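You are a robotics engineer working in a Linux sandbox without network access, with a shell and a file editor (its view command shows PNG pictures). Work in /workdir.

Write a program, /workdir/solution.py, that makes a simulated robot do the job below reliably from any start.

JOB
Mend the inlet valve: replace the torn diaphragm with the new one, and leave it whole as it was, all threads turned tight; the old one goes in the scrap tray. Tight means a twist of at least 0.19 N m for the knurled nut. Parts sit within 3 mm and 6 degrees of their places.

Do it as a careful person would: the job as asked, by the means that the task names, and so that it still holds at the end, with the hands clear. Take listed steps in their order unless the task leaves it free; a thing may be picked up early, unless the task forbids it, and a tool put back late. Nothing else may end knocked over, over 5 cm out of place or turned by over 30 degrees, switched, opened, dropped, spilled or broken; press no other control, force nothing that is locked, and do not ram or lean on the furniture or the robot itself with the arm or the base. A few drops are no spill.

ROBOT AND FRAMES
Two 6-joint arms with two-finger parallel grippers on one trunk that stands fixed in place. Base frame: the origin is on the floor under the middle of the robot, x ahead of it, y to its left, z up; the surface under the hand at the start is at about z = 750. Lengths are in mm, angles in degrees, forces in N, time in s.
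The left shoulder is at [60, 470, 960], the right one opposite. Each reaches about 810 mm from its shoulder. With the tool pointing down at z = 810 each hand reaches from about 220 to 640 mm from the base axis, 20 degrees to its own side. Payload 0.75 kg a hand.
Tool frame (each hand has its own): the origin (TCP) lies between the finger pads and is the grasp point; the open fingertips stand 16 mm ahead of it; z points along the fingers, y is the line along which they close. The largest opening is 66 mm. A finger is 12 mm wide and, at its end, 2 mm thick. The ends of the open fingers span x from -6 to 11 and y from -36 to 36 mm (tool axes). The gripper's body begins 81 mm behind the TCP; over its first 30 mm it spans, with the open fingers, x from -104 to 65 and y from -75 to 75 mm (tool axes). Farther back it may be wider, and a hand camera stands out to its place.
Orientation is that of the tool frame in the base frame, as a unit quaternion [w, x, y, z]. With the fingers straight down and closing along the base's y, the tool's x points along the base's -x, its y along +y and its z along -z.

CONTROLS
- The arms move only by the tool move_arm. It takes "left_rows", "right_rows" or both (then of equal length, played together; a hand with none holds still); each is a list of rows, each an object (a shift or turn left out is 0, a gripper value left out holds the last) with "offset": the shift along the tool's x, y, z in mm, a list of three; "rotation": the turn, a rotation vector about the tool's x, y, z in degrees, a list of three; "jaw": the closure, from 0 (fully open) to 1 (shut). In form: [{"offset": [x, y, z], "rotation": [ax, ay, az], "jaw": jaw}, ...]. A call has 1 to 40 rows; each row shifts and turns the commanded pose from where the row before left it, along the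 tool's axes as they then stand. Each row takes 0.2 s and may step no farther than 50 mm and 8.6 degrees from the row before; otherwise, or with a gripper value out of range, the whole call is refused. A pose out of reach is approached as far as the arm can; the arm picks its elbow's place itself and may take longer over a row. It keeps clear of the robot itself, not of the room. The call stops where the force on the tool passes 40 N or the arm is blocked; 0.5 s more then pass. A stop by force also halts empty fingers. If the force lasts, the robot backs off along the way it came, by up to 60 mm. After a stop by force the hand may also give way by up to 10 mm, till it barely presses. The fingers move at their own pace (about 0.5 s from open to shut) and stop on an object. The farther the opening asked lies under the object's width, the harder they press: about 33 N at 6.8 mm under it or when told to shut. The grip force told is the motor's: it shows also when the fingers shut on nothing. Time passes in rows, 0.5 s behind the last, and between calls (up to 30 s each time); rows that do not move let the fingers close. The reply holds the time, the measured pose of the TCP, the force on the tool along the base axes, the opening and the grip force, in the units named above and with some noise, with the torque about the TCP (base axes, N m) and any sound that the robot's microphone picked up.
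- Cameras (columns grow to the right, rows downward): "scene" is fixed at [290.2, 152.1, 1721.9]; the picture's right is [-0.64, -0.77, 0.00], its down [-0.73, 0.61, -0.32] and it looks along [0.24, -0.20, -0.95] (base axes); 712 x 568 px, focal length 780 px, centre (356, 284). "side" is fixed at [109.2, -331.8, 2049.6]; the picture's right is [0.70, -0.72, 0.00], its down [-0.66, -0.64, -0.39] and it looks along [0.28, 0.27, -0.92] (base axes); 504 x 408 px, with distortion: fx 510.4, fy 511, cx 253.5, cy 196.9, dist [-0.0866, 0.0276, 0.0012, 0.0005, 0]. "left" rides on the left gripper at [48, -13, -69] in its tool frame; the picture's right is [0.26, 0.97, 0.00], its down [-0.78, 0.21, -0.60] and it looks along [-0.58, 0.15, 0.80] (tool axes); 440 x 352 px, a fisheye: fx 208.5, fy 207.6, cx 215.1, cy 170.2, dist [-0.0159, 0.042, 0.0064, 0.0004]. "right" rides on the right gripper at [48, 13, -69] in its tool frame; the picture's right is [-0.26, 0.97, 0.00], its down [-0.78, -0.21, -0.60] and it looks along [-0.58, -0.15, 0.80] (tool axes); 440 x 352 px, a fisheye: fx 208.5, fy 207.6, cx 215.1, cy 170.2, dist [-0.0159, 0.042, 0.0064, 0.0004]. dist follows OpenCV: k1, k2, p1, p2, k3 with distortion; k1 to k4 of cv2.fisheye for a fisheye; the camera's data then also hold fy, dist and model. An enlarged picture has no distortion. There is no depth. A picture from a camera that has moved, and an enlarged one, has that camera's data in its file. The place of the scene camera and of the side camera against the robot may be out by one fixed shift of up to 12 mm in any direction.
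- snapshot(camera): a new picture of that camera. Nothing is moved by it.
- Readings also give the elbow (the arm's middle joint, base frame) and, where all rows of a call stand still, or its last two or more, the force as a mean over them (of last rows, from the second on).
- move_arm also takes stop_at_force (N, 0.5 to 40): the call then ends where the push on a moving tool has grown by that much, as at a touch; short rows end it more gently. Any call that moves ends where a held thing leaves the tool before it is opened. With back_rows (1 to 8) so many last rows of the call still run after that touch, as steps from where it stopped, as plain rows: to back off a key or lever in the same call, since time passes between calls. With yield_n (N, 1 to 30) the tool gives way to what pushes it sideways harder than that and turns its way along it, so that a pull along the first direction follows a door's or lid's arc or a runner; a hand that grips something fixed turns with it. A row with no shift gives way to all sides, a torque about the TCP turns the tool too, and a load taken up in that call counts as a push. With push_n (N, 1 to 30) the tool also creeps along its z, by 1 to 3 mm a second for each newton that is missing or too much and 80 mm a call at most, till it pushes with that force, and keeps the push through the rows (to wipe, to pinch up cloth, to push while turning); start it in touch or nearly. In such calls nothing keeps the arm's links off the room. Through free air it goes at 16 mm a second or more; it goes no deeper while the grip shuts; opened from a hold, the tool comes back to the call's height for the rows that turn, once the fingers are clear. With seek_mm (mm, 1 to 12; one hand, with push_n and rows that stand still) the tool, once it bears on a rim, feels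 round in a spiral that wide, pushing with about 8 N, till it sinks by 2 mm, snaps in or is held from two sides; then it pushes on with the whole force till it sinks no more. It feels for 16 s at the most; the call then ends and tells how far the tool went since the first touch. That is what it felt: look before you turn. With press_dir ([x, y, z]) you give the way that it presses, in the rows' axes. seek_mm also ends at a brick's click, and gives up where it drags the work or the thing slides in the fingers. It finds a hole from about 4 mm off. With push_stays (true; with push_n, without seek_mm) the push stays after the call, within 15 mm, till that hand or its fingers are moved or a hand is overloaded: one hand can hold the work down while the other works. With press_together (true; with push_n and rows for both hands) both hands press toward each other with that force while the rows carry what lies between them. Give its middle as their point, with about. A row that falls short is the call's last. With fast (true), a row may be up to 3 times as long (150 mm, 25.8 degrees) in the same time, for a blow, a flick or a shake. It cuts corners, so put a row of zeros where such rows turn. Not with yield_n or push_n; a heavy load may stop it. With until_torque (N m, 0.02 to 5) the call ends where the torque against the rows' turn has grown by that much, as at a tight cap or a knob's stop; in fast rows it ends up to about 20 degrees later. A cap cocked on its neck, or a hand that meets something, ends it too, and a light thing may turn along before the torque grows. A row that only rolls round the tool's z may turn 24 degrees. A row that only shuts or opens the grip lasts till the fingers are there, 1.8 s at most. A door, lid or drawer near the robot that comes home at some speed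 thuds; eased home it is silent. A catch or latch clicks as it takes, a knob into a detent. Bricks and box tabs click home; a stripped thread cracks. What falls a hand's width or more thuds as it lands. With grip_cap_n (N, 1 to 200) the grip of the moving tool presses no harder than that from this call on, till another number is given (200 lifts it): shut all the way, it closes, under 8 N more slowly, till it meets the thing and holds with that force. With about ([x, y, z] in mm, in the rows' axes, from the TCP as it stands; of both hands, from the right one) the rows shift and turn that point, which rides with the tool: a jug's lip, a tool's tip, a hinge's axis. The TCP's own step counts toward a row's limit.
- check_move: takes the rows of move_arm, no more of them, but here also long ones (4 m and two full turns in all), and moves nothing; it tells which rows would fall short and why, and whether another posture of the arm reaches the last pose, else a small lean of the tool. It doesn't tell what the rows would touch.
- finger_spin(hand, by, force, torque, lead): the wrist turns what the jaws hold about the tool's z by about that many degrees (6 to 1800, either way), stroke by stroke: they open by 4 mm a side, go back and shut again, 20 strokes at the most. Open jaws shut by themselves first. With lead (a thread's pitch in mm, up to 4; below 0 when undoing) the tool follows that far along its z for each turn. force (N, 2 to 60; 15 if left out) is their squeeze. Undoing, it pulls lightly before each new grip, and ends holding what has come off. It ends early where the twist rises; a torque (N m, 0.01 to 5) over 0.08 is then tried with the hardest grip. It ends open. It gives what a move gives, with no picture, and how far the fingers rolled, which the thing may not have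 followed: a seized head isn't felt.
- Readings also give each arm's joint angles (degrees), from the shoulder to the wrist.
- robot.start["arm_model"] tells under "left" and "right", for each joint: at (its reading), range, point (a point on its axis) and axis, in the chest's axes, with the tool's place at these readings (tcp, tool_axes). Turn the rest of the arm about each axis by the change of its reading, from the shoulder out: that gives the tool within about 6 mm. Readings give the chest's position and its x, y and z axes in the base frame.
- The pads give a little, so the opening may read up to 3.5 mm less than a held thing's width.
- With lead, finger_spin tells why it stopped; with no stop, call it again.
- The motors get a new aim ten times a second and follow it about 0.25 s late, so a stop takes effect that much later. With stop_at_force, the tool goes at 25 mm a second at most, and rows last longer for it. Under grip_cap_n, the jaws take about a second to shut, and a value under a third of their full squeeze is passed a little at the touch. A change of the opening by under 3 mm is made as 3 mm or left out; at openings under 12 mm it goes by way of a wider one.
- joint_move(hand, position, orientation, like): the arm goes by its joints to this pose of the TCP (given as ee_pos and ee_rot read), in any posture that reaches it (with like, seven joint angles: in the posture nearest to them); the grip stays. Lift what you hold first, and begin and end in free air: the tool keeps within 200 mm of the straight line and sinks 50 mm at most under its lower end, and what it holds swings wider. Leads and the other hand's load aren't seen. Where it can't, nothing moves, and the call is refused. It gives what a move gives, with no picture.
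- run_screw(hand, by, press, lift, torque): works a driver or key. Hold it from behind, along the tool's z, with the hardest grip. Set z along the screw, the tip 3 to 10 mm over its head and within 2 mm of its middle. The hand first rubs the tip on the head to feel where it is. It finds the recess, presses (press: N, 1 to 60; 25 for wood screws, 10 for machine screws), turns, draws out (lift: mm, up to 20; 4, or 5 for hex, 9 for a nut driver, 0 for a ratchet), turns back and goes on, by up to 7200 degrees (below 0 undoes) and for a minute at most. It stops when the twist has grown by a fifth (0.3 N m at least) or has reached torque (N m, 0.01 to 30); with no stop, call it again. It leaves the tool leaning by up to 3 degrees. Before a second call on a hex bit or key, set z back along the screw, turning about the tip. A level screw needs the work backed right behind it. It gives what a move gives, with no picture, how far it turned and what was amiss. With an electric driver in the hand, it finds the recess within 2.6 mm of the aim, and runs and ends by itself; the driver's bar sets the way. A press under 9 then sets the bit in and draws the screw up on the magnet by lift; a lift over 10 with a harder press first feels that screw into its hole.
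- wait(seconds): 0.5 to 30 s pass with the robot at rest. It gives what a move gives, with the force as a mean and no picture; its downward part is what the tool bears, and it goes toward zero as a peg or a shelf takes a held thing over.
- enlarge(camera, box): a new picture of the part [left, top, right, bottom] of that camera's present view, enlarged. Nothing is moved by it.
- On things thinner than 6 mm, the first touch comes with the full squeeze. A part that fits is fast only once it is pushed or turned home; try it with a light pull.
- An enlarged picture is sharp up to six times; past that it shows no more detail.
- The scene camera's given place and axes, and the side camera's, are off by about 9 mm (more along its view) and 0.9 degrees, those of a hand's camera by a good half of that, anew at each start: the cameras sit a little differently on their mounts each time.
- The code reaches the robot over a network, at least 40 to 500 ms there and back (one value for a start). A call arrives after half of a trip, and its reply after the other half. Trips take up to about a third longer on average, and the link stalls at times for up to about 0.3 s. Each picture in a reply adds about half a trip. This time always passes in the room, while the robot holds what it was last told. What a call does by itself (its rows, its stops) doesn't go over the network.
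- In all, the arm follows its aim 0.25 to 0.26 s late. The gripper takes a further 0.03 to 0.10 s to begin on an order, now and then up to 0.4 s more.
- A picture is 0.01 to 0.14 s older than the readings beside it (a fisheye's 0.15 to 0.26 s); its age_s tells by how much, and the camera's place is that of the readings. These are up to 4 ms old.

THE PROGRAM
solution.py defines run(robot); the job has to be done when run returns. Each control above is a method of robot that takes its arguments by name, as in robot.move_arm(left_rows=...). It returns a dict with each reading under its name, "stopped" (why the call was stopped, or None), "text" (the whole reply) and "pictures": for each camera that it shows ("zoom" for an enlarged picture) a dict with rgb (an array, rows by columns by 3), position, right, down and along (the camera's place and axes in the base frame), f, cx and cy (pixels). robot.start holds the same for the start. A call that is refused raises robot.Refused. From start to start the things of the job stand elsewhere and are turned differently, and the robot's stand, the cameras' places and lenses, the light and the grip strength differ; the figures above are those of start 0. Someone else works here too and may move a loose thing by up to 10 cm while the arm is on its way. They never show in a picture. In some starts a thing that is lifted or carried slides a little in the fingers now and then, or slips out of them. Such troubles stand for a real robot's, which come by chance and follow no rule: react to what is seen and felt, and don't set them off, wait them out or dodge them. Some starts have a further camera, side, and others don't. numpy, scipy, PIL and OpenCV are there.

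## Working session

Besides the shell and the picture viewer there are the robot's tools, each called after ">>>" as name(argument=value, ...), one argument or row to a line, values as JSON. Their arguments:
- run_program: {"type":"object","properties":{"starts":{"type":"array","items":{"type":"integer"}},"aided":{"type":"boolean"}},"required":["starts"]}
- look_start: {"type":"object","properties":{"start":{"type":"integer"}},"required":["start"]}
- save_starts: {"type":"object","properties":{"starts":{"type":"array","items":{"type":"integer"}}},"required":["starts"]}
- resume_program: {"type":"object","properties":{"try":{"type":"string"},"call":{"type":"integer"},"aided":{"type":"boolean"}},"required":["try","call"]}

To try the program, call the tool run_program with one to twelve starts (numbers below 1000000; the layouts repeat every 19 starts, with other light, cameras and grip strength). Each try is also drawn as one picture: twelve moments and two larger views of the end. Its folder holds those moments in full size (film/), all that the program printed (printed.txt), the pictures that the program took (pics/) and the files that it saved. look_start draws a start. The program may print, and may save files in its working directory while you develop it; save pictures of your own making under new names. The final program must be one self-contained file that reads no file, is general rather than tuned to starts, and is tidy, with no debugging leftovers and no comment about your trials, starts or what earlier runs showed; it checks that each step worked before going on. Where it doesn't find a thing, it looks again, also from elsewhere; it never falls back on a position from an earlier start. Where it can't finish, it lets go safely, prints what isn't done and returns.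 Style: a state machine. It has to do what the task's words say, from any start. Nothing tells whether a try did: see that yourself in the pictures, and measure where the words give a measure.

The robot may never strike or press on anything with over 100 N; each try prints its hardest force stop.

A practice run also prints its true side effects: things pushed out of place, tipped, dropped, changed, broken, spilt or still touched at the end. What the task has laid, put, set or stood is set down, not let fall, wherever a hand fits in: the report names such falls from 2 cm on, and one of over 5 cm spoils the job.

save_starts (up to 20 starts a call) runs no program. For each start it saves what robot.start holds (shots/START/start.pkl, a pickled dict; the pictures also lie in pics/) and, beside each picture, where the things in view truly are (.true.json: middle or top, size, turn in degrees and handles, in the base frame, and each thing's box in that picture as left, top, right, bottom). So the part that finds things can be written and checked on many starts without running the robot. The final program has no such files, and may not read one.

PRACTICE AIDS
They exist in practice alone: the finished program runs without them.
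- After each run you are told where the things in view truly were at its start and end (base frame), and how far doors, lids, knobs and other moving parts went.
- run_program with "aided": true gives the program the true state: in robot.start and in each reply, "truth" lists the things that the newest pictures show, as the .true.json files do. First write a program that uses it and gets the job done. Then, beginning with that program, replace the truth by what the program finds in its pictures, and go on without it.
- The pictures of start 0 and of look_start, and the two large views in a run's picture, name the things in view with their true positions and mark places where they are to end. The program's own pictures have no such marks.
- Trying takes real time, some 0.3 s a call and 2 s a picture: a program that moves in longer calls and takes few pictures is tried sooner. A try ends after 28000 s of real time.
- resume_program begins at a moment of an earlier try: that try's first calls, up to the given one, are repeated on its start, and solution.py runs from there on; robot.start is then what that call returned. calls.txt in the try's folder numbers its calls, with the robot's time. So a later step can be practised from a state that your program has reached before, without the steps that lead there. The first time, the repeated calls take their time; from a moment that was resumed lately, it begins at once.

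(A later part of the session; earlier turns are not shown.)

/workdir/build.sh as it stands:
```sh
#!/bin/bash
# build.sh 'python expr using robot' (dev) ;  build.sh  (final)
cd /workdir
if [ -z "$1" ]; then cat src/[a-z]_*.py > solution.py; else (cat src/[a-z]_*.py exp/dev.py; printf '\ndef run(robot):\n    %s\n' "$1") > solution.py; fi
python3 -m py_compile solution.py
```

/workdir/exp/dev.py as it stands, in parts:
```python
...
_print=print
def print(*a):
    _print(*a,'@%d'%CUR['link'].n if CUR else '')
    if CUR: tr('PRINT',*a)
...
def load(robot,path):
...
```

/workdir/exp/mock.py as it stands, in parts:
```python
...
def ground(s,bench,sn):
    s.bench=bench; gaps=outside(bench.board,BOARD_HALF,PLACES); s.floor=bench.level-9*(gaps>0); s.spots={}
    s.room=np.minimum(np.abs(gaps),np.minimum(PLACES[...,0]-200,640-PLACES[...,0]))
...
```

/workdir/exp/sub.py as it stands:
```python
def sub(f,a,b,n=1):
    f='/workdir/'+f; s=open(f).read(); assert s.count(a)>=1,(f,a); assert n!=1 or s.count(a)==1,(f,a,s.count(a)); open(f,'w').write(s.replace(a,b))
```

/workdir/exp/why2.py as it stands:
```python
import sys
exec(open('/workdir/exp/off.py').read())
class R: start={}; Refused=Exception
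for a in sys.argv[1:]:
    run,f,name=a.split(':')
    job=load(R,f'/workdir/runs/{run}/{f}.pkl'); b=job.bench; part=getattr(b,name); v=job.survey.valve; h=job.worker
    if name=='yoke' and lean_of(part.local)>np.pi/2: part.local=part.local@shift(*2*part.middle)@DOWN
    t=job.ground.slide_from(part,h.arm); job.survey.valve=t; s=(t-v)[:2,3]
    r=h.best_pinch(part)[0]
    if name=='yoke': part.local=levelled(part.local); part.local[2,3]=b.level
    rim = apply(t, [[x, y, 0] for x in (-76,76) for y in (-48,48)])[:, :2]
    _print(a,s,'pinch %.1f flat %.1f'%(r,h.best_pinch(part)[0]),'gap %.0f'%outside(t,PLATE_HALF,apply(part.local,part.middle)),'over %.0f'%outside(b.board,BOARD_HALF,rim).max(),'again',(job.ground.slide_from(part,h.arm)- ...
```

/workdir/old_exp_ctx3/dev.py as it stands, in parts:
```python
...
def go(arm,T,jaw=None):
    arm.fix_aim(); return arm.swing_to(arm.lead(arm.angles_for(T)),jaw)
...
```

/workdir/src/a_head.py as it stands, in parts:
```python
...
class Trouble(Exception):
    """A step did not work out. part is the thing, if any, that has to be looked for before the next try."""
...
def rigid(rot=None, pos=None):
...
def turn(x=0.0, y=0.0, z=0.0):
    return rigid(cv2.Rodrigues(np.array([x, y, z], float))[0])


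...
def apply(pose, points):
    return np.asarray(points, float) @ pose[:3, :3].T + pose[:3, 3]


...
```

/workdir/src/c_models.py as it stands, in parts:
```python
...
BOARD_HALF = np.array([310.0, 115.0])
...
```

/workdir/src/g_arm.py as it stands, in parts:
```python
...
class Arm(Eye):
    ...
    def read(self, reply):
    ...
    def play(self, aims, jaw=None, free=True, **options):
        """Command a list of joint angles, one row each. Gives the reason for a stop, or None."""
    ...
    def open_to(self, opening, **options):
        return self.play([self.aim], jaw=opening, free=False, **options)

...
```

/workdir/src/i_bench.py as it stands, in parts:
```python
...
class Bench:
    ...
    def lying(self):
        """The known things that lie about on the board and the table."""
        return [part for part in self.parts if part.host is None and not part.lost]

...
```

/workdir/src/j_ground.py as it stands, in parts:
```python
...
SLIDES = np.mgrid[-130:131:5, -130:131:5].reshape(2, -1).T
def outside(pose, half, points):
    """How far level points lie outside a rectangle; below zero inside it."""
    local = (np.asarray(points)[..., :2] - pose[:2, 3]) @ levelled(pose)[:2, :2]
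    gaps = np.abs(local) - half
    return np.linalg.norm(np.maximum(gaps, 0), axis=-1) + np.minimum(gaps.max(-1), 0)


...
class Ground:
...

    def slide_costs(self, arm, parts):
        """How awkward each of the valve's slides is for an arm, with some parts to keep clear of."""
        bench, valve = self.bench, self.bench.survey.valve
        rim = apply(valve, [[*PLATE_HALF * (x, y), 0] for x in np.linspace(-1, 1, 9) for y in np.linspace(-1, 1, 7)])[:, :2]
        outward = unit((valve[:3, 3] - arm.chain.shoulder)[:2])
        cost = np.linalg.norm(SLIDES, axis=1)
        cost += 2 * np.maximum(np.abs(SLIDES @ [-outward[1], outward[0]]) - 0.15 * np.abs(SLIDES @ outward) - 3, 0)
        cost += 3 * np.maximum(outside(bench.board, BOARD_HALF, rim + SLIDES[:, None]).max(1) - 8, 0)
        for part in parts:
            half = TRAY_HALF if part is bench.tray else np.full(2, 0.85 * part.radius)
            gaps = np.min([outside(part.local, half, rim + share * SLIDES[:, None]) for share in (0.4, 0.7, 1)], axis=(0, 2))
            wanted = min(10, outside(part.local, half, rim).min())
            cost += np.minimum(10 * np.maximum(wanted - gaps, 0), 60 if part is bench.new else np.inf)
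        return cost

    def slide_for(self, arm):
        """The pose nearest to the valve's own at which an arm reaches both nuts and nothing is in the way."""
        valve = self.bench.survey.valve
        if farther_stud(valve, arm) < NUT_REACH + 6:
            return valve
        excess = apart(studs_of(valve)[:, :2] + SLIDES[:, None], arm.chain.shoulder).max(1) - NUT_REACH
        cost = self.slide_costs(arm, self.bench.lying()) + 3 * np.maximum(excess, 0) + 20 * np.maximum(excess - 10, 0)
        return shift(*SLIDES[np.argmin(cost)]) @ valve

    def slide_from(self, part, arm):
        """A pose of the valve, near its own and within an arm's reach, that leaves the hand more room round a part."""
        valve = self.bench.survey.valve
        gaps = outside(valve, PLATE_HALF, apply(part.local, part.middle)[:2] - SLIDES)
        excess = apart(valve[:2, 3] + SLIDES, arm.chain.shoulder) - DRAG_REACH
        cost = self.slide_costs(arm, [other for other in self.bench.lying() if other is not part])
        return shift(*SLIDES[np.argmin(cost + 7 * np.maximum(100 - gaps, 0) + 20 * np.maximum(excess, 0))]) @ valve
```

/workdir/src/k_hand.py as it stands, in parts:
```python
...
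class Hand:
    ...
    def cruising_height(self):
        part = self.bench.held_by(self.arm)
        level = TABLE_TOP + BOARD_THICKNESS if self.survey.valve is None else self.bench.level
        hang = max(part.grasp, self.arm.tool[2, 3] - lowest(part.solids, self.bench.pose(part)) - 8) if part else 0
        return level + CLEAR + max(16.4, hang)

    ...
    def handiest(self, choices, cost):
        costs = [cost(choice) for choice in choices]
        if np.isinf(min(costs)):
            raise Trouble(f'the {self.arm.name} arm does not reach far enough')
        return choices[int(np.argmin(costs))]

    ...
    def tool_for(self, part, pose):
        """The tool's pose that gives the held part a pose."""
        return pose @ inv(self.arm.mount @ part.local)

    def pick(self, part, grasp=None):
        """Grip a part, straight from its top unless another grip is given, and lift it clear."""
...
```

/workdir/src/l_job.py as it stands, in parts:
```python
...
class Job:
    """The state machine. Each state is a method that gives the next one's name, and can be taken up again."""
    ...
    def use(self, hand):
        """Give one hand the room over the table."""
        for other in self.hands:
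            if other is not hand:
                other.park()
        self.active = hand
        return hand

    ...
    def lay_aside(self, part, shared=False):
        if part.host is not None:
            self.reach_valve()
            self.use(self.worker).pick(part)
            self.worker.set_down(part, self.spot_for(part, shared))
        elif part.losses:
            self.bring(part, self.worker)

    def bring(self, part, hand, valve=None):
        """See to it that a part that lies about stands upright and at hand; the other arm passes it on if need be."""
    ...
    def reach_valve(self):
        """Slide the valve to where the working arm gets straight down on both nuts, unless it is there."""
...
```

```bash
cd /workdir && cat src/g_arm.py | sed -n 1,270p; grep -A22 "DRAG" runs/074_start122/trace.txt | cut -c1-110 | head -50
```

```text
# ---------------------------------------------------------------- one arm

FULL_OPENING = 66.0
DOWN = turn(y=np.pi)
# How far each joint's command leads it against friction, and how quickly its sag under weight is learnt.
FRICTION = np.radians([0.14, 0.8, 0.28, 0.22, 0.22, 0.2])
SAG_GAIN = np.array([0.1, 0.7, 0.6, 0.2, 0.2, 0.1])
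STIRRED = np.radians([0.04, 0.06, 0.06, 0.1, 0.1, 0.15])
STIFFNESS = np.array([1250, 6000, 4200, 1300, 3000, 170]) / DEG   # N mm for a radian
# The hand's hull in the tool's frame, from its back down to the fingertips and up the camera's side: x, half the width and z.
HULL_CORNERS = [(-115, 55, -135), (-104, 55, -105), (-18, 75, -66), (3, 36, 16), (20, 75, -66), (70, 35, -60), (70, 55, -150)]
HULL = np.vstack([np.linspace(a, b, 17) * [1, side, 1] for a, b in zip(HULL_CORNERS, HULL_CORNERS[1:]) for side in (-1, 0, 1)])


class Arm(Eye):
    """Moves one arm in true poses: the motors' readings plus the offsets that the survey has found."""

    def __init__(self, robot, side):
        super().__init__(robot, side)
        start = robot.start
        self.sign = 1 if side == 'left' else -1
        self.chain = Chain(start['arm_model'][side], rigid(np.transpose(start['chest axes']), start['chest position']))
        self.offsets = np.zeros(6)
        self.read(start)
        self.told_mount = self.mount = inv(self.tool) @ camera_pose(self.lens)
        self.aim = self.angles.copy()
        self.aim_known = False
        self.berth = 0.0   # how far the hull is kept from the robot's stand; it grows when a move falls short
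        self.sag, self.friction = np.radians([0, -0.6, -0.2, 0, 0, 0]), FRICTION.copy()

    def read(self, reply):
        side = self.name
        w, x, y, z = reply[side + '_ee_rot']
        self.angles = np.radians(np.array(reply[side + '_joint angles'])[JOINTS])
        self.sharpen(rigid(Rotation.from_quat([x, y, z, w]).as_matrix(), reply[side + '_ee_pos']), 0.05 * DEG)
        self.opening = reply[side + '_opening']
        self.force = np.array(reply.get(side + '_mean force', reply[side + '_wrist_force']))
        self.moment = np.array(reply[side + '_moment'])
        return reply

    def sharpen(self, told, doubt):
        """Correct the joint angles, which are known within doubt, by a reading of the tool's pose."""
        pose, slopes, _ = self.chain.solve(self.angles)
        weights = 1 / np.array([0.1, 0.1, 0.1, 0.001, 0.001, 0.001])
        matrix = np.vstack([slopes * weights[:, None], np.eye(6) / doubt])
        wanted = np.r_[pose_gap(pose, told) * weights, np.zeros(6)]
        self.angles = self.angles + np.linalg.lstsq(matrix, wanted, rcond=None)[0]

    @property
    def tool(self):
        return self.chain.pose(self.angles + self.offsets)

    @property
    def camera(self):
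        return self.tool @ self.mount

    def angles_for(self, pose):
        """The readings at which the tool truly has this pose."""
        angles = self.chain.angles(pose)
        if angles is None:
            raise Trouble(f'a pose is out of the {self.name} arm\'s reach')
        angles -= self.offsets
        return np.r_[angles[:5], wrap(angles[5])]

    def reaches(self, pose, elbow, wrist=20.0, roll=165.0):
        """Whether the arm can take a pose in its usual posture. The least bends and the greatest roll are in degrees."""
        angles = self.chain.angles(pose)
        if angles is None:
            return False
        angles = wrap(angles - self.offsets) / DEG
        return np.all(angles > [-165, -98, elbow, -100, wrist, -roll]) and np.all(angles < [165, 66, 165, 100, 121, roll])

    def leeway(self, pose):
        """How far the hand stays off the robot's stand, both where it truly is and where the motors read it."""
        points = np.vstack([apply(tool, HULL) for tool in (pose, self.chain.pose(self.angles_for(pose)))])
        return STAND[0].gaps(points).min() - self.berth

    def eased(self, pose):
        """The pose, with the fingers leant outward as far as it takes to keep the elbow bent."""
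        axis = unit(np.cross(pose[:3, 3] - self.chain.shoulder, [0, 0, 1]))
        for lean in np.arange(0, 45, 3) * DEG:
            leant = rigid(turn(*axis * lean)[:3, :3] @ pose[:3, :3], pose[:3, 3])
            if self.reaches(leant, 30, 8, 181):
                return leant
        return pose

    def rolled(self, pose, roll):
        """The pose, turned about the tool's axis till the last joint reads roll."""
        return self.chain.pose(np.r_[self.angles_for(pose)[:5], roll] + self.offsets)

    def play(self, aims, jaw=None, free=True, **options):
        """Command a list of joint angles, one row each. Gives the reason for a stop, or None."""
        if np.any(np.array(aims) < self.chain.range[:, 0]) or np.any(np.array(aims) > self.chain.range[:, 1]):
            raise Trouble(f'a pose is beyond the {self.name} arm\'s joints')
        before, trend = self.angles, aims[-1] - ([self.aim] + list(aims))[max(len(aims) - 4, 0)]
        for first in range(0, len(aims), 40):
            batch = [self.aim] + list(aims[first:first + 40])
            poses = [self.chain.pose(aim) for aim in batch]
            steps = [to_vector(inv(a) @ b) for a, b in zip(poses, poses[1:])]
            steps = [np.r_[np.zeros(5), self.chain.roll_way * (b[5] - a[5])] if np.array_equal(a[:5], b[:5]) else step
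                     for a, b, step in zip(batch, batch[1:], steps)]
            rows = [{'offset': step[:3].tolist(), 'rotation': np.degrees(step[3:]).tolist()} for step in steps]
            if jaw is not None:
                rows[0]['jaw'] = float(np.clip(1 - jaw / FULL_OPENING, 0, 1))
            reply = self.read(self.robot.move_arm(**{self.name + '_rows': rows}, **options))
            self.aim = batch[-1].copy()
            stop = reply['stopped']
            if not stop and ('out of reach' in reply['text'] or np.abs(self.aim - self.angles)[:5].max() > 8 * DEG):
                stop, self.berth = 'it falls short of its aim', min(self.berth + 5, 15)
            if stop:
                self.lose_aim()
                if 'left the tool' in stop:
                    raise Trouble(f'something has slipped out of the {self.name} hand')
                return stop
        if free and self.aim_known:
            self.learn(self.angles - before, trend)
        return None

    def learn(self, went, trend):
        """A joint that has just moved in free air shows the lead it needs; one that stuck shows a bound."""
        way = np.sign(went)
        moved = (np.abs(went) > STIRRED) & (went * trend > 0)
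        load = self.aim - self.angles - self.sag
        error = np.where(moved, load - way * self.friction, load - np.clip(load, -self.friction, self.friction))
        self.sag = self.sag + SAG_GAIN * error
        more = 0.12 * error * np.where(moved, way, np.sign(load))
        self.friction = np.clip(self.friction + more, 0.5 * FRICTION, 1.8 * FRICTION)

    def lose_aim(self):
        """After a stop the command lies near the tool, but it is not told where."""
        self.aim, self.aim_known = self.angles.copy(), False

    def fix_aim(self):
        """Rows add up small errors. In free air, make the command known again by giving it outright."""
        pose = self.chain.pose(self.aim)
        x, y, z, w = Rotation.from_matrix(pose[:3, :3]).as_quat()
        try:
            self.read(self.robot.joint_move(hand=self.name, position=pose[:3, 3].tolist(), orientation=[w, x, y, z],
                                            like=np.insert(np.degrees(self.aim), 2, 0.0).tolist()))
            self.aim_known = True
        except self.robot.Refused:
            pass

    def open_to(self, opening, **options):
        return self.play([self.aim], jaw=opening, free=False, **options)

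    def roll_to(self, angle, pace=23.5, **options):
        """Turn the last joint alone."""
        count = max(1, int(np.ceil(abs(angle - self.aim[5]) / (pace * DEG))))
        return self.play([np.r_[self.aim[:5], a] for a in np.linspace(self.aim[5], angle, count + 1)[1:]], free=False, **options)

    def line(self, end, pace=20.0, swing=6.0):
        """Joint angles along the straight way from the present command to the command end."""
        start, goal = self.chain.pose(self.aim), self.chain.pose(end)
        gap = pose_gap(start, goal)
        count = int(max(1, np.ceil(np.linalg.norm(gap[:3]) / pace), np.ceil(np.linalg.norm(gap[3:]) / (swing * DEG))))
        aims = []
        for part in np.arange(1, count) / count:
            near = self.aim + part * (end - self.aim)
            pose = rigid(turn(*gap[3:] * part)[:3, :3] @ start[:3, :3], start[:3, 3] + gap[:3] * part)
            found = self.chain.angles(pose, near)
            aims.append(near if found is None else found)
        return aims + [end]

    def swing_to(self, end, jaw=None, pace=35.0):
        """Go by the joints to the command end, easing in and out and not dipping on the way."""
        start = self.aim
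        poses = [self.chain.pose(start + part * (end - start)) for part in np.linspace(0, 1, 9)]
        gaps = np.array([pose_gap(a, b) for a, b in zip(poses, poses[1:])])
        need = max(np.linalg.norm(gaps[:, :3], axis=1).max() / pace, np.linalg.norm(gaps[:, 3:], axis=1).max() / (7.5 * DEG))
        speeds = np.r_[0.35, 0.7, np.ones(max(int(np.ceil(8 * need - 2.1)), 0)), 0.7, 0.35]
        aims = []
        for part in np.cumsum(speeds) / speeds.sum():
            aim = start + part * (end - start)
            pose = self.chain.pose(aim)
            dip = poses[0][2, 3] + part * (poses[-1][2, 3] - poses[0][2, 3]) - pose[2, 3]
            raised = self.chain.angles(shift(z=dip) @ pose, aim) if dip > 1 else None
            aims.append(aim if raised is None else raised)
        return self.play(aims, jaw)

    def lead(self, goal):
        """The command that brings each joint to goal against its friction and its sag."""
        way = goal - self.angles
        held = np.clip(self.aim - goal - self.sag, -0.5 * self.friction, 0.5 * self.friction)
        return goal + self.sag + np.where(np.abs(way) > STIRRED, np.sign(way) * self.friction, held)

    def step_to(self, pose, pace=20.0, jaw=None, **options):
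        """Go straight to a true pose."""
        return self.play(self.line(self.lead(self.angles_for(pose)), pace), jaw, **options)

    def travel(self, pose, jaw=None):
        """Go through free air to a true pose."""
        goal = self.angles_for(pose)
        self.fix_aim()
        stop = self.swing_to(self.lead(goal), jaw)
        if stop:
            raise Trouble(f'the {self.name} arm was stopped on its way: {stop}')

    def rise(self, height, pace=12.0):
        """Go straight up to a height."""
        pose = self.tool
        if height > pose[2, 3] + 1:
            self.step_to(self.eased(shift(z=height - pose[2, 3]) @ pose), pace)

    def relax(self):
        """Stay, without pressing on anything."""
        self.play(self.line(self.angles + self.sag, 8.0, 3.0), free=False)

    def settle(self, pose, across=0.7, height=1.5, tries=11):
        """The joints stick and slip, so step towards a pose again and again. Gives the gap that is left."""
        for number in range(tries):
            gap = pose_gap(self.tool, pose) / max(0.7 + 0.12 * number, 1)
            if np.hypot(*gap[:2]) < across and abs(gap[2]) < height and np.linalg.norm(gap[3:]) < 1.5 * DEG:
                break
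            if self.step_to(pose, 8.0) or self.force[2] > 24:
                break
        return pose_gap(self.tool, pose)[:3]

    def swung(self, angles, height):
        """The joint angles with the shoulder alone turned till the tool is at a height."""
        angles = angles.copy()
        for _ in range(2):
            pose, slopes, _ = self.chain.solve(angles + self.offsets)
            angles[1] += (height - pose[2, 3]) / slopes[2, 1]
        return angles

    def poise(self, pose, gap, across, tries=9):
        """Hover over a pose where a dip of the shoulder alone will lead to it."""
        hover = self.swung(self.angles_for(pose), pose[2, 3] + gap)
        for number in range(tries):
            miss = pose_gap(self.chain.pose(self.swung(self.angles, pose[2, 3]) + self.offsets), pose)
            level = abs(self.tool[2, 3] - pose[2, 3] - gap) < 0.5 * gap
            if level and np.hypot(*miss[:2]) < across * (1 + 0.1 * number) and np.linalg.norm(miss[3:]) < 1.5 * DEG:
                break
            if self.play(self.line(self.lead(hover), 8.0)):
                break

    def dip(self, height):
        """Go down a few millimetres by the shoulder alone, which keeps the other joints from slipping."""
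        start, end = self.angles + self.sag, self.swung(self.angles, height) + self.sag
        lead = np.sign(end - start) * self.friction
        self.play([start] + list(np.linspace(start + 0.6 * lead, end + lead, 5)), free=False)
        if self.tool[2, 3] > height + 1.5 and self.aim_known:
            self.play(list(np.linspace(self.aim, self.aim + self.swung(self.angles, height) - self.angles, 4)[1:]), free=False)

    def sink(self, pose, stride=9.0, lag=5.0):
        """Go down to a pose in strides, but no farther than where something bears the tool. Gives the height left."""
        above = self.tool[2, 3] - pose[2, 3]
        for height in np.linspace(above, 0, max(int(np.ceil(above / stride)), 1) + 1)[1:]:
            stop = self.step_to(shift(z=height) @ pose, 4.0, free=False)
            if stop or self.tool[2, 3] - pose[2, 3] - height > lag:
                break
        return self.tool[2, 3] - pose[2, 3]

    def shove(self, force, lever, twist):
        """Push with a force (N) that acts at lever from the TCP, and turn by twist about the upright."""
        slopes = self.chain.solve(self.angles + self.offsets)[1]
        way = np.linalg.solve(slopes, np.r_[unit(force[:2]), np.zeros(4)])
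        bend = slopes.T @ np.r_[force, 0, 0, np.cross(lever, force)[2]] / STIFFNESS
        end = self.angles + self.sag + np.clip(way / (0.05 * DEG), -1, 1) * self.friction + bend
        end += np.linalg.solve(slopes, np.r_[np.zeros(5), twist])
        return self.play(self.line(end, 6.0, 2.0), free=False)

    def note_pose(self, picture):
        self.sharpen(camera_pose(picture) @ inv(self.told_mount), 0.15 * DEG)

    def own_parts(self):
        return [(finger_solids(max(self.opening, 0.0)), inv(self.mount))]
 145 DRAG [ 571. -198.  759.] [ 531. -223.  759.]
 149   settle [ 0.7  0.4 -2.4]
 150   see#36 r valve 0.77 n372 [-0.2 -0.   0.2 -0.   0.1  0.1]
 151   settle [ 0.3  0.  -0. ]
 152   see#37 r valve 0.76 n353 [-0.4 -0.5 -0.3 -0.1  0.  -0. ]
 153   settle [-0.3 -0.1  0.1]
 154   see#38 r valve 0.72 n295 [ 0.   0.  -0.1 -0.  -0.  -0. ]
 155   settle [0.5 0.6 0.9]
 156   jaw 0 55.9
 157   shove [-10.  -6.   2.] [ 545.9 -230.5  804. ] [24. 11. -6.] yaw -127.4
 158   shove [-12.  -8.   0.] [ 545.9 -230.6  804. ] [22. 13. -5.] yaw -127.5
 159   shove [-14.  -9.  -1.] [ 545.5 -230.8  804. ] [15. 10. -0.] yaw -127.6
 160   shove [-16. -10.   0.] [ 544.9 -231.3  804.1] [26. 14. -0.] yaw -127.5
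 161   shove [-18. -11.   1.] [ 543.3 -232.3  804.1] [26. 14. -0.] yaw -127.4
 162   shove [-19. -12.   1.] [ 542.5 -232.6  804.2] [23. 13.  0.] yaw -127.3
 163   shove [-20. -13.   2.] [ 541.  -233.9  804. ] [25. 14.  1.] yaw -127.0
 164   shove [-21. -13.   4.] [ 539.5 -234.8  804.2] [24. 14. -0.] yaw -126.7
 165   shove [-22. -14.   4.] [ 536.2 -236.8  804.1] [21. 13.  0.] yaw -126.3
 166   shove [-22. -15.   5.] [ 533.5 -239.1  804.2] [26. 14.  1.] yaw -126.0
 167   shove [-23. -15.   6.] [ 531.5 -240.5  804.2] [24. 13. -0.] yaw -125.8
 168   shove [-24. -15.   7.] [ 527.7 -242.9  804.1] [24. 13.  0.] yaw -125.7
 169   shove [-23. -15.   8.] [ 525.3 -244.2  804.2] [24. 13. -1.] yaw -125.5
 170   shove [-24. -16.   8.] [ 521.2 -247.4  804.2] [23. 12. -1.] yaw -125.2
```

```bash
cd /workdir && cat > /tmp/ed.py <<'EOF'
exec(open('/workdir/exp/sub.py').read())
sub('src/j_ground.py', '''    def slide_costs(self, arm, parts):
        """How awkward each of the valve's slides is for an arm, with some parts to keep clear of."""
''', '''    def slide_costs(self, arm, parts, sideways):
        """How awkward each of the valve's slides is for an arm, with some parts to keep clear of. sideways weighs the way across."""
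'''.replace("with some parts to keep clear of. sideways weighs the way across.","given some parts in the way and a weight on going sideways."))
sub('src/j_ground.py', "cost += 2 * np.maximum(np.abs(SLIDES @", "cost += sideways * np.maximum(np.abs(SLIDES @")
sub('src/j_ground.py', "self.slide_costs(arm, self.bench.lying())", "self.slide_costs(arm, self.bench.lying(), 2)")
sub('src/j_ground.py', "if other is not part])\n        return shift", "if other is not part], 12)\n        return shift")
EOF
python3 /tmp/ed.py; python3 exp/why2.py 074_start114:s0413_strip:coil 074_start115:s0343_strip:yoke 074_start119:s0692_build_up:coil 074_start122:s0422_strip:yoke 074_start123:s0399_strip:yoke 074_start120:s0937_build_up:bonnet 074_start119:s0492_take_out_old:old; awk 'length>130{print FILENAME": "FNR}' src/*.py
```

```text
074_start114:s0413_strip:coil [-60. -45.] pinch 21.2 flat 21.2 gap 100 over 32 again [0. 0.]
074_start115:s0343_strip:yoke [50. 55.] pinch 5.6 flat 2.7 gap 59 over -13 again [0. 0.]
074_start119:s0692_build_up:coil [-45. -30.] pinch 0.4 flat 0.4 gap 100 over 17 again [0. 0.]
074_start122:s0422_strip:yoke [-125.  -40.] pinch inf flat 1.8 gap 94 over 118 again [-5.  0.]
074_start123:s0399_strip:yoke [ 35. -50.] pinch inf flat 4.8 gap 49 over -32 again [0. 0.]
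074_start120:s0937_build_up:bonnet [30. 25.] pinch inf flat inf gap 100 over -23 again [0. 0.]
074_start119:s0492_take_out_old:old [30. 20.] pinch 30.2 flat 30.2 gap 102 over -49 again [0. 0.]
```

```bash
cd /workdir && cat > /tmp/ed.py <<'EOF'
exec(open('/workdir/exp/sub.py').read())
sub('src/j_ground.py', """        cost += 3 * np.maximum(outside(bench.board, BOARD_HALF, rim + SLIDES[:, None]).max(1) - 8, 0)
""", """        overhang = outside(bench.board, BOARD_HALF, rim + SLIDES[:, None]).max(1)
        cost += 3 * np.maximum(overhang - 8, 0) + 40 * np.maximum(overhang - 36, 0)
""")
EOF
python3 /tmp/ed.py; python3 exp/why2.py 074_start114:s0413_strip:coil 074_start122:s0422_strip:yoke
cat > /tmp/cmp.py <<'EOF'
exec(open('/workdir/exp/off.py').read())
class R: start={}; Refused=Exception
import textwrap
s=open('/workdir/old_src_071/j_ground.py').read(); exec(textwrap.dedent(s[s.index("    def slide_for(self, arm):"):]))
n=0;mx=0
for f in sorted(glob.glob('/workdir/runs/06[248]_*/s*_bring_near.pkl')+glob.glob('/workdir/runs/074_*/s*_bring_near.pkl')):
    job=load(R,f); a=slide_for(job.ground,job.worker.arm); b=job.ground.slide_for(job.worker.arm); n+=1
    mx=max(mx,outside(job.bench.board,BOARD_HALF,apply(a, [[x, y, 0] for x in (-76,76) for y in (-48,48)])).max())
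    if not np.allclose(a,b): _print(f,(a-b)[:2,3])
_print(n,mx)
EOF
python3 /tmp/cmp.py; ./build.sh "drive(begin(robot))" && python3 exp/mock.py 3 | tail -5
```

```text
074_start114:s0413_strip:coil [-60. -45.] pinch 21.2 flat 21.2 gap 100 over 32 again [0. 0.]
074_start122:s0422_strip:yoke [50. 40.] pinch inf flat 4.5 gap 40 over -5 again [0. 0.]
47 23.962621069274945
The valve is mended, its nuts took 0.35 and 0.35 N m, and the torn diaphragm lies in the scrap tray. @744
mock 3 t 1102 calls 744
```

```bash
cd /workdir && cat >> exp/dev.py <<'EOF'
def perch2(job,names):
    """practice only: let parts fall over the valve one after another, and fetch each"""
    link=CUR['link']; rng=np.random.default_rng([int(abs(v)*10) for v in link.start['right_ee_pos']+link.start['right_wrist_force']])
    todo=list(names); st=dict(out=False)
    def strip(self):
        h=self.worker; arm=h.arm
        while todo:
            part=getattr(self.bench,todo[0])
            if st['out']:
                self.lay_aside(part); st['out']=False; todo.pop(0); self.failures['strip']=0; print('fetched',part.name); continue
            self.reach_valve(); self.bring(part,h); self.use(h).pick(part); d=rng.uniform([-45,-25],[45,25])
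            at=apply(self.survey.valve,[*d,0]); goal=h.handiest([h.tool_for(part,self.survey.valve@part.seat@turn(z=f+rng.uniform(-.3,.3))) for f in (0,np.pi)],h.effort)
            h.go(rigid(goal[:3,:3],np.r_[at[:2],h.cruising_height()])); print('DRILL',part.name,d.round())
            arm.open_to(min(arm.opening+14,66)); arm.play([arm.aim]*3); arm.open_to(0); st['out']=True; raise Trouble('dropped')
        return 'put_back'
    Job.strip=strip; globals()['TRIES']=3
    return job
EOF
./build.sh "drive(perch2(begin(robot),['yoke','yoke','yoke','coil']),'inspect')"
```

```text
(no output)
```

>>> run_program(
  starts=[114,115,117,119,120,122,123,170],
  aided=true,
)

```text
start 114: the program ran to its end; ended at 962 s after 535 calls; force stops 0; side effects: none; picture: runs/075_start114/film.png
truly, at the start (base frame, mm): inlet valve body middle [527.0, -127.0, 816.0], turned -110.0 degrees; new diaphragm middle [475.0, -358.0, 770.0], turned -3.0 degrees; valve bonnet middle [527.0, -127.0, 832.0], turned -110.0 degrees; solenoid coil middle [516.0, -123.0, 839.0], turned -110.0 degrees; yoke plate middle [527.0, -127.0, 857.0], turned -110.0 degrees; coil plug middle [494.0, -114.0, 842.0], turned -110.0 degrees; knurled nut middle [540.0, -91.0, 869.0], turned -110.0 degrees; knurled nut middle [514.0, -162.0, 869.0], turned -110.0 degrees; inlet scrap top [448.0, 134.0, 763.0], turned -89.0 degrees; scrap tray middle [448.0, 134.0, 770.0], turned -89.0 degrees; inlet valve parts board middle [510.0, -80.0, 754.0], turned -89.0 degrees
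truly, at the end (base frame, mm): inlet valve body middle [489.0, -165.0, 816.0], turned -109.0 degrees; new diaphragm middle [474.0, -360.0, 770.0], turned -3.0 degrees; valve bonnet middle [489.0, -165.0, 832.0], turned -110.0 degrees; spacer ring middle [489.0, -165.0, 819.0], turned -109.0 degrees; solenoid coil middle [478.0, -161.0, 839.0], turned -109.0 degrees; yoke plate middle [709.0, -230.0, 754.0], turned -107.0 degrees; coil plug middle [456.0, -153.0, 842.0], turned -109.0 degrees; knurled nut middle [363.0, -83.0, 757.0], turned 5.0 degrees; knurled nut middle [350.0, -355.0, 757.0], turned -30.0 degrees; inlet scrap top [447.0, 133.0, 763.0], turned -89.0 degrees; scrap tray middle [447.0, 133.0, 770.0], turned -89.0 degrees; teal napkin middle [619.0, -556.0, 769.0], its own corners [[691.0, -564.0, 752.0], [665.0, -637.0, 751.0], [624.0, -586.0, 799.0], [642.0, -472.0, 751.0]], 26% lying open; green shorts middle [702.0, 428.0, 781.0], its own corners (two of the hem, then the upper outer ends) [[743.0, 475.0, 751.0], [636.0, 455.0, 751.0], [624.0, 444.0, 784.0], [699.0, 534.0, 752.0]], the middle of its top edge [622.0, 394.0, 807.0], 22% lying open
DRILL yoke [ 1. 19.] @336
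strip: dropped @339
fetched yoke @417
DRILL yoke [20. 23.] @434
strip: dropped @437
strip: no hand gets at the yoke @481
strip: no hand gets at the yoke @507
strip: no hand gets at the yoke @533
Not done: the new diaphragm is not fitted; the bonnet is not fitted; the spacer ring is not fitted; the coil is not fitted; the yoke is not fitted; the nuts are not tightened; the torn diaphragm is not in the scrap tray; strip was given up. @535

start 115: the program ran to its end; ended at 1120 s after 639 calls; force stops 0; side effects: none; picture: runs/075_start115/film.png
truly, at the start (base frame, mm): inlet valve body middle [471.0, -135.0, 816.0], turned -67.0 degrees; new diaphragm middle [463.0, -333.0, 770.0], turned -37.0 degrees; valve bonnet middle [471.0, -135.0, 832.0], turned -67.0 degrees; spacer ring middle [471.0, -135.0, 819.0], turned -67.0 degrees; solenoid coil middle [460.0, -139.0, 839.0], turned -67.0 degrees; yoke plate middle [471.0, -135.0, 857.0], turned -67.0 degrees; coil plug middle [439.0, -149.0, 842.0], turned -67.0 degrees; knurled nut middle [456.0, -100.0, 869.0], turned -67.0 degrees; knurled nut middle [486.0, -170.0, 869.0], turned -67.0 degrees; inlet scrap top [417.0, 141.0, 763.0], turned -86.0 degrees; scrap tray middle [417.0, 141.0, 770.0], turned -86.0 degrees; inlet valve parts board middle [491.0, -70.0, 754.0], turned -86.0 degrees; teal napkin middle [619.0, -506.0, 769.0], its own corners [[691.0, -514.0, 752.0], [665.0, -587.0, 751.0], [624.0, -536.0, 799.0], [642.0, -422.0, 751.0]], 26% lying open
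truly, at the end (base frame, mm): inlet valve body middle [533.0, -107.0, 816.0], turned -64.0 degrees; new diaphragm middle [463.0, -334.0, 770.0], turned -37.0 degrees; valve bonnet middle [534.0, -108.0, 832.0], turned -63.0 degrees; spacer ring middle [534.0, -108.0, 819.0], turned -63.0 degrees; solenoid coil middle [524.0, -114.0, 839.0], turned -61.0 degrees; yoke plate middle [567.0, -78.0, 775.0], turned -63.0 degrees; coil plug middle [503.0, -125.0, 842.0], turned -61.0 degrees; knurled nut middle [348.0, -291.0, 757.0], turned 30.0 degrees; knurled nut middle [276.0, -111.0, 757.0], turned 69.0 degrees; inlet scrap top [417.0, 140.0, 763.0], turned -86.0 degrees; inlet valve parts board middle [491.0, -70.0, 754.0], turned -86.0 degrees; scrap tray middle [417.0, 140.0, 770.0], turned -86.0 degrees; inlet valve leaflet middle [790.0, 71.0, 883.0], turned -95.0 degrees; green shorts middle [702.0, 478.0, 781.0], its own corners (two of the hem, then the upper outer ends) [[743.0, 525.0, 751.0], [636.0, 505.0, 751.0], [624.0, 494.0, 784.0], [699.0, 584.0, 752.0]], the middle of its top edge [622.0, 444.0, 807.0], 22% lying open
DRILL yoke [-15.  10.] @305
strip: dropped @308
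fetched yoke @408
DRILL yoke [-38.   5.] @427
strip: dropped @430
fetched yoke @479
DRILL yoke [-6.  7.] @495
strip: dropped @498
strip: the yoke has not stayed where it was @623
CRASH IndexError('list index out of range') _gt:2725 < g:2681 < examine_valve:1784 < trail:2577 < locate:2549 < recover:2601 < step:2608 < drive:2763 @639

start 117: the program ran to its end; ended at 945 s after 481 calls; force stops 0; side effects: none; picture: runs/075_start117/film.png
truly, at the start (base frame, mm): inlet valve body middle [486.0, -199.0, 816.0], turned -98.0 degrees; new diaphragm middle [536.0, -370.0, 770.0], turned 50.0 degrees; valve bonnet middle [486.0, -199.0, 832.0], turned -98.0 degrees; spacer ring middle [486.0, -199.0, 819.0], turned -98.0 degrees; solenoid coil middle [475.0, -197.0, 839.0], turned -98.0 degrees; yoke plate middle [486.0, -199.0, 857.0], turned -98.0 degrees; coil plug middle [451.0, -194.0, 842.0], turned -98.0 degrees; knurled nut middle [491.0, -161.0, 869.0], turned -98.0 degrees; knurled nut middle [481.0, -236.0, 869.0], turned -98.0 degrees; inlet scrap top [443.0, 84.0, 763.0], turned -87.0 degrees; scrap tray middle [443.0, 84.0, 770.0], turned -87.0 degrees; inlet valve parts board middle [514.0, -128.0, 754.0], turned -87.0 degrees
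truly, at the end (base frame, mm): inlet valve body middle [485.0, -198.0, 816.0], turned -98.0 degrees; new diaphragm middle [536.0, -370.0, 770.0], turned 50.0 degrees; valve bonnet middle [485.0, -198.0, 832.0], turned -98.0 degrees; spacer ring middle [485.0, -198.0, 819.0], turned -98.0 degrees; solenoid coil middle [474.0, -197.0, 839.0], turned -98.0 degrees; yoke plate middle [653.0, -228.0, 754.0], turned -91.0 degrees; coil plug middle [450.0, -194.0, 842.0], turned -98.0 degrees; knurled nut middle [457.0, -383.0, 766.0], turned -28.0 degrees; knurled nut middle [369.0, -81.0, 757.0], turned 38.0 degrees; inlet scrap top [443.0, 84.0, 763.0], turned -87.0 degrees; teal napkin middle [670.0, -555.0, 769.0], its own corners [[741.0, -563.0, 752.0], [715.0, -637.0, 751.0], [674.0, -586.0, 799.0], [692.0, -472.0, 751.0]], 26% lying open; inlet valve parts board middle [514.0, -128.0, 754.0], turned -87.0 degrees; scrap tray middle [443.0, 84.0, 770.0], turned -87.0 degrees
DRILL yoke [-13.   7.] @326
strip: dropped @329
strip: no hand gets at the yoke @426
strip: no hand gets at the yoke @453
strip: no hand gets at the yoke @479
Not done: the new diaphragm is not fitted; the bonnet is not fitted; the spacer ring is not fitted; the coil is not fitted; the yoke is not fitted; the nuts are not tightened; the torn diaphragm is not in the scrap tray; strip was given up. @481

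start 119: the program ran to its end; ended at 1128 s after 650 calls; force stops 0; side effects: none; picture: runs/075_start119/film.png
truly, at the start (base frame, mm): inlet valve body middle [448.0, -82.0, 816.0], turned -87.0 degrees; new diaphragm middle [418.0, -215.0, 770.0], turned -129.0 degrees; valve bonnet middle [448.0, -82.0, 832.0], turned -87.0 degrees; spacer ring middle [448.0, -82.0, 819.0], turned -87.0 degrees; solenoid coil middle [437.0, -83.0, 839.0], turned -87.0 degrees; yoke plate middle [448.0, -82.0, 857.0], turned -87.0 degrees; coil plug middle [413.0, -84.0, 842.0], turned -87.0 degrees; knurled nut middle [446.0, -44.0, 869.0], turned -87.0 degrees; knurled nut middle [450.0, -120.0, 869.0], turned -87.0 degrees; inlet scrap top [435.0, 162.0, 763.0], turned -97.0 degrees; scrap tray middle [435.0, 162.0, 770.0], turned -97.0 degrees; inlet valve parts board middle [470.0, -58.0, 754.0], turned -97.0 degrees
truly, at the end (base frame, mm): inlet valve body middle [435.0, -85.0, 816.0], turned -84.0 degrees; new diaphragm middle [418.0, -215.0, 770.0], turned -129.0 degrees; valve bonnet middle [435.0, -85.0, 832.0], turned -84.0 degrees; spacer ring middle [434.0, -85.0, 819.0], turned -84.0 degrees; solenoid coil middle [543.0, -130.0, 774.0], turned 114.0 degrees; yoke plate middle [478.0, -293.0, 763.0], turned 31.0 degrees; coil plug middle [564.0, -121.0, 777.0], turned 114.0 degrees; knurled nut middle [378.0, -285.0, 766.0], turned 0.0 degrees; knurled nut middle [290.0, -201.0, 757.0], turned 43.0 degrees; inlet scrap top [435.0, 162.0, 763.0], turned -97.0 degrees; inlet valve parts board middle [469.0, -58.0, 754.0], turned -97.0 degrees; inlet valve leaflet middle [754.0, -98.0, 883.0], turned -93.0 degrees; scrap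 tray middle [435.0, 162.0, 770.0], turned -97.0 degrees; green shorts middle [702.0, 479.0, 781.0], its own corners (two of the hem, then the upper outer ends) [[742.0, 525.0, 751.0], [636.0, 506.0, 751.0], [624.0, 494.0, 784.0], [699.0, 584.0, 752.0]], the middle of its top edge [622.0, 444.0, 807.0], 22% lying open; teal napkin middle [620.0, -505.0, 769.0], its own corners [[691.0, -513.0, 752.0], [665.0, -587.0, 751.0], [624.0, -536.0, 799.0], [642.0, -422.0, 751.0]], 26% lying open
DRILL yoke [33.  0.] @337
strip: dropped @340
fetched yoke @389
DRILL yoke [-13. -16.] @404
strip: dropped @407
fetched yoke @495
DRILL yoke [ 19. -16.] @510
strip: dropped @513
fetched yoke @584
DRILL coil [23. 11.] @599
strip: dropped @602
fetched coil @650

start 120: the program ran to its end; ended at 1045 s after 631 calls; force stops 4, the hardest at 40 N; side effects: none; picture: runs/075_start120/film.png
truly, at the start (base frame, mm): inlet valve body middle [491.0, -140.0, 816.0], turned -83.0 degrees; new diaphragm middle [421.0, -267.0, 770.0], turned -145.0 degrees; valve bonnet middle [491.0, -140.0, 832.0], turned -83.0 degrees; spacer ring middle [491.0, -140.0, 819.0], turned -83.0 degrees; solenoid coil middle [480.0, -141.0, 839.0], turned -83.0 degrees; yoke plate middle [491.0, -140.0, 857.0], turned -83.0 degrees; coil plug middle [456.0, -144.0, 842.0], turned -83.0 degrees; knurled nut middle [486.0, -102.0, 869.0], turned -83.0 degrees; knurled nut middle [496.0, -178.0, 869.0], turned -83.0 degrees; inlet scrap top [463.0, 113.0, 763.0], turned -96.0 degrees; scrap tray middle [463.0, 113.0, 770.0], turned -96.0 degrees; inlet valve parts board middle [498.0, -107.0, 754.0], turned -96.0 degrees
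truly, at the end (base frame, mm): inlet valve body middle [473.0, -251.0, 816.0], turned -9.0 degrees; new diaphragm middle [423.0, -324.0, 770.0], turned 161.0 degrees; valve bonnet middle [473.0, -251.0, 832.0], turned -9.0 degrees; spacer ring middle [473.0, -251.0, 819.0], turned -14.0 degrees; solenoid coil middle [287.0, -245.0, 765.0], turned 2.0 degrees; yoke plate middle [361.0, -490.0, 754.0], turned -179.0 degrees; coil plug middle [287.0, -269.0, 768.0], turned 2.0 degrees; knurled nut middle [400.0, -363.0, 766.0], turned 10.0 degrees; knurled nut middle [454.0, -465.0, 757.0], turned -24.0 degrees; inlet scrap top [463.0, 113.0, 763.0], turned -96.0 degrees; inlet valve parts board middle [499.0, -107.0, 754.0], turned -96.0 degrees; scrap tray middle [463.0, 113.0, 770.0], turned -96.0 degrees; green shorts middle [702.0, 429.0, 781.0], its own corners (two of the hem, then the upper outer ends) [[742.0, 475.0, 751.0], [636.0, 456.0, 751.0], [624.0, 444.0, 784.0], [699.0, 534.0, 752.0]], the middle of its top edge [622.0, 394.0, 807.0], 22% lying open
DRILL yoke [ 21. -23.] @327
strip: dropped @330
fetched yoke @390
DRILL yoke [-3. -2.] @405
strip: dropped @408
strip: the right arm was stopped on its way: stopped in row 3 (right hand): the force on the tool passed its limit at 40 N (the readings are from after the stop); the commanded pose is now the measured one @439
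recover: the right arm was stopped on its way: stopped in row 12 (right hand): the force on the tool passed its limit at 40 N (the readings are from after the stop); the commanded pose is now the measured one @442
fetched yoke @495
DRILL yoke [-41. -14.] @510
strip: dropped @513
fetched yoke @563
DRILL coil [-42.   7.] @578
strip: dropped @581
fetched coil @631

start 122: the program ran to its end; ended at 1236 s after 708 calls; force stops 0; side effects: none; picture: runs/075_start122/film.png
truly, at the start (base frame, mm): inlet valve body middle [567.0, -200.0, 816.0], turned -128.0 degrees; new diaphragm middle [435.0, -279.0, 767.0], turned -160.0 degrees; valve bonnet middle [567.0, -200.0, 832.0], turned -128.0 degrees; spacer ring middle [567.0, -200.0, 819.0], turned -128.0 degrees; solenoid coil middle [558.0, -193.0, 839.0], turned -128.0 degrees; yoke plate middle [567.0, -200.0, 857.0], turned -128.0 degrees; coil plug middle [539.0, -178.0, 842.0], turned -128.0 degrees; knurled nut middle [590.0, -170.0, 869.0], turned -128.0 degrees; knurled nut middle [544.0, -230.0, 869.0], turned -128.0 degrees; inlet scrap top [500.0, 85.0, 763.0], turned -90.0 degrees; scrap tray middle [500.0, 85.0, 770.0], turned -90.0 degrees; inlet valve parts board middle [560.0, -130.0, 754.0], turned -90.0 degrees
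truly, at the end (base frame, mm): inlet valve body middle [564.0, -199.0, 816.0], turned -129.0 degrees; new diaphragm middle [391.0, -153.0, 761.0], turned -124.0 degrees; valve bonnet middle [564.0, -199.0, 832.0], turned -128.0 degrees; spacer ring middle [563.0, -199.0, 819.0], turned -128.0 degrees; solenoid coil middle [358.0, -331.0, 765.0], turned -138.0 degrees; yoke plate middle [346.0, -245.0, 754.0], turned -91.0 degrees; coil plug middle [343.0, -314.0, 768.0], turned -138.0 degrees; knurled nut middle [525.0, -392.0, 766.0], turned -55.0 degrees; knurled nut middle [394.0, -432.0, 757.0], turned -50.0 degrees; inlet scrap top [499.0, 85.0, 763.0], turned -90.0 degrees; inlet valve parts board middle [559.0, -130.0, 754.0], turned -90.0 degrees; inlet valve leaflet middle [826.0, -208.0, 883.0], turned -93.0 degrees; scrap tray middle [499.0, 85.0, 770.0], turned -90.0 degrees; teal napkin middle [670.0, -605.0, 769.0], its own corners [[741.0, -613.0, 752.0], [715.0, -687.0, 751.0], [674.0, -636.0, 799.0], [692.0, -522.0, 751.0]], 26% lying open
DRILL yoke [-33.  -0.] @378
strip: dropped @381
fetched yoke @445
DRILL yoke [27. -5.] @460
strip: dropped @463
fetched yoke @524
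DRILL yoke [39. -5.] @540
strip: dropped @543
fetched yoke @592
DRILL coil [-33.  10.] @607
strip: dropped @610
fetched coil @679

start 123: the program ran to its end; ended at 1457 s after 901 calls; force stops 0; side effects: none; picture: runs/075_start123/film.png
truly, at the start (base frame, mm): inlet valve body middle [469.0, 47.0, 816.0], turned -75.0 degrees; new diaphragm middle [482.0, -122.0, 770.0], turned -99.0 degrees; valve bonnet middle [469.0, 47.0, 832.0], turned -75.0 degrees; spacer ring middle [469.0, 47.0, 819.0], turned -75.0 degrees; solenoid coil middle [458.0, 44.0, 839.0], turned -75.0 degrees; yoke plate middle [469.0, 47.0, 857.0], turned -75.0 degrees; coil plug middle [435.0, 38.0, 842.0], turned -75.0 degrees; knurled nut middle [459.0, 84.0, 869.0], turned -75.0 degrees; knurled nut middle [479.0, 11.0, 869.0], turned -75.0 degrees; inlet scrap top [459.0, 272.0, 763.0], turned -96.0 degrees; inlet valve parts board middle [498.0, 52.0, 754.0], turned -96.0 degrees; scrap tray middle [459.0, 272.0, 770.0], turned -96.0 degrees
truly, at the end (base frame, mm): inlet valve body middle [463.0, 55.0, 816.0], turned -74.0 degrees; new diaphragm middle [301.0, 29.0, 761.0], turned -68.0 degrees; valve bonnet middle [463.0, 55.0, 832.0], turned -74.0 degrees; spacer ring middle [463.0, 56.0, 819.0], turned -75.0 degrees; solenoid coil middle [506.0, 443.0, 765.0], turned -90.0 degrees; yoke plate middle [411.0, 456.0, 754.0], turned 120.0 degrees; coil plug middle [482.0, 443.0, 768.0], turned -90.0 degrees; knurled nut middle [293.0, 109.0, 757.0], turned 7.0 degrees; knurled nut middle [369.0, 369.0, 757.0], turned 66.0 degrees; inlet scrap top [459.0, 273.0, 763.0], turned -96.0 degrees; inlet valve parts board middle [497.0, 53.0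, 754.0], turned -96.0 degrees; scrap tray middle [459.0, 273.0, 770.0], turned -96.0 degrees; inlet valve leaflet middle [793.0, 183.0, 883.0], turned -86.0 degrees; teal napkin middle [619.0, -406.0, 769.0], its own corners [[691.0, -414.0, 752.0], [665.0, -487.0, 751.0], [624.0, -436.0, 799.0], [642.0, -322.0, 751.0]], 26% lying open
DRILL yoke [-25.  -6.] @375
strip: dropped @378
fetched yoke @438
DRILL yoke [39. 25.] @456
strip: dropped @459
fetched yoke @561
DRILL yoke [26.  7.] @579
strip: dropped @582
fetched yoke @664
DRILL coil [-22. -14.] @682
strip: dropped @685
fetched coil @863

start 170: the program ran to its end; ended at 1106 s after 705 calls; force stops 0; side effects: none; picture: runs/075_start170/film.png
truly, at the start (base frame, mm): inlet valve body middle [462.0, -31.0, 816.0], turned -72.0 degrees; new diaphragm middle [461.0, -263.0, 770.0], turned -175.0 degrees; valve bonnet middle [462.0, -31.0, 832.0], turned -72.0 degrees; spacer ring middle [462.0, -31.0, 819.0], turned -72.0 degrees; solenoid coil middle [451.0, -34.0, 839.0], turned -72.0 degrees; yoke plate middle [462.0, -31.0, 857.0], turned -72.0 degrees; coil plug middle [428.0, -41.0, 842.0], turned -72.0 degrees; knurled nut middle [450.0, 6.0, 869.0], turned -72.0 degrees; knurled nut middle [473.0, -67.0, 869.0], turned -72.0 degrees; inlet scrap top [401.0, 191.0, 763.0], turned -90.0 degrees; scrap tray middle [401.0, 191.0, 770.0], turned -90.0 degrees; inlet valve parts board middle [461.0, -24.0, 754.0], turned -90.0 degrees
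truly, at the end (base frame, mm): inlet valve body middle [395.0, -129.0, 816.0], turned -53.0 degrees; new diaphragm middle [459.0, -265.0, 770.0], turned -175.0 degrees; valve bonnet middle [395.0, -128.0, 832.0], turned -53.0 degrees; spacer ring middle [396.0, -129.0, 819.0], turned -53.0 degrees; solenoid coil middle [387.0, -135.0, 839.0], turned -55.0 degrees; yoke plate middle [440.0, 11.0, 763.0], turned -32.0 degrees; coil plug middle [367.0, -148.0, 842.0], turned -55.0 degrees; knurled nut middle [382.0, -236.0, 766.0], turned 37.0 degrees; knurled nut middle [523.0, -385.0, 757.0], turned 4.0 degrees; inlet scrap top [400.0, 189.0, 763.0], turned -90.0 degrees; scrap tray middle [400.0, 189.0, 770.0], turned -90.0 degrees; teal napkin middle [619.0, -506.0, 769.0], its own corners [[691.0, -514.0, 752.0], [665.0, -587.0, 751.0], [624.0, -536.0, 799.0], [642.0, -422.0, 751.0]], 26% lying open; green shorts middle [702.0, 478.0, 781.0], its own corners (two of the hem, then the upper outer ends) [[743.0, 525.0, 751.0], [636.0, 505.0, 751.0], [624.0, 494.0, 784.0], [699.0, 584.0, 752.0]], the middle of its top edge [622.0, 444.0, 807.0], 22% lying open
DRILL yoke [  9. -15.] @352
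strip: dropped @355
fetched yoke @418
DRILL yoke [15. -6.] @433
strip: dropped @436
fetched yoke @524
DRILL yoke [-44.  14.] @575
strip: dropped @578
strip: no hand gets at the yoke @651
strip: no hand gets at the yoke @677
strip: no hand gets at the yoke @703
Not done: the new diaphragm is not fitted; the bonnet is not fitted; the spacer ring is not fitted; the coil is not fitted; the yoke is not fitted; the nuts are not tightened; the torn diaphragm is not in the scrap tray; strip was given up. @705
```

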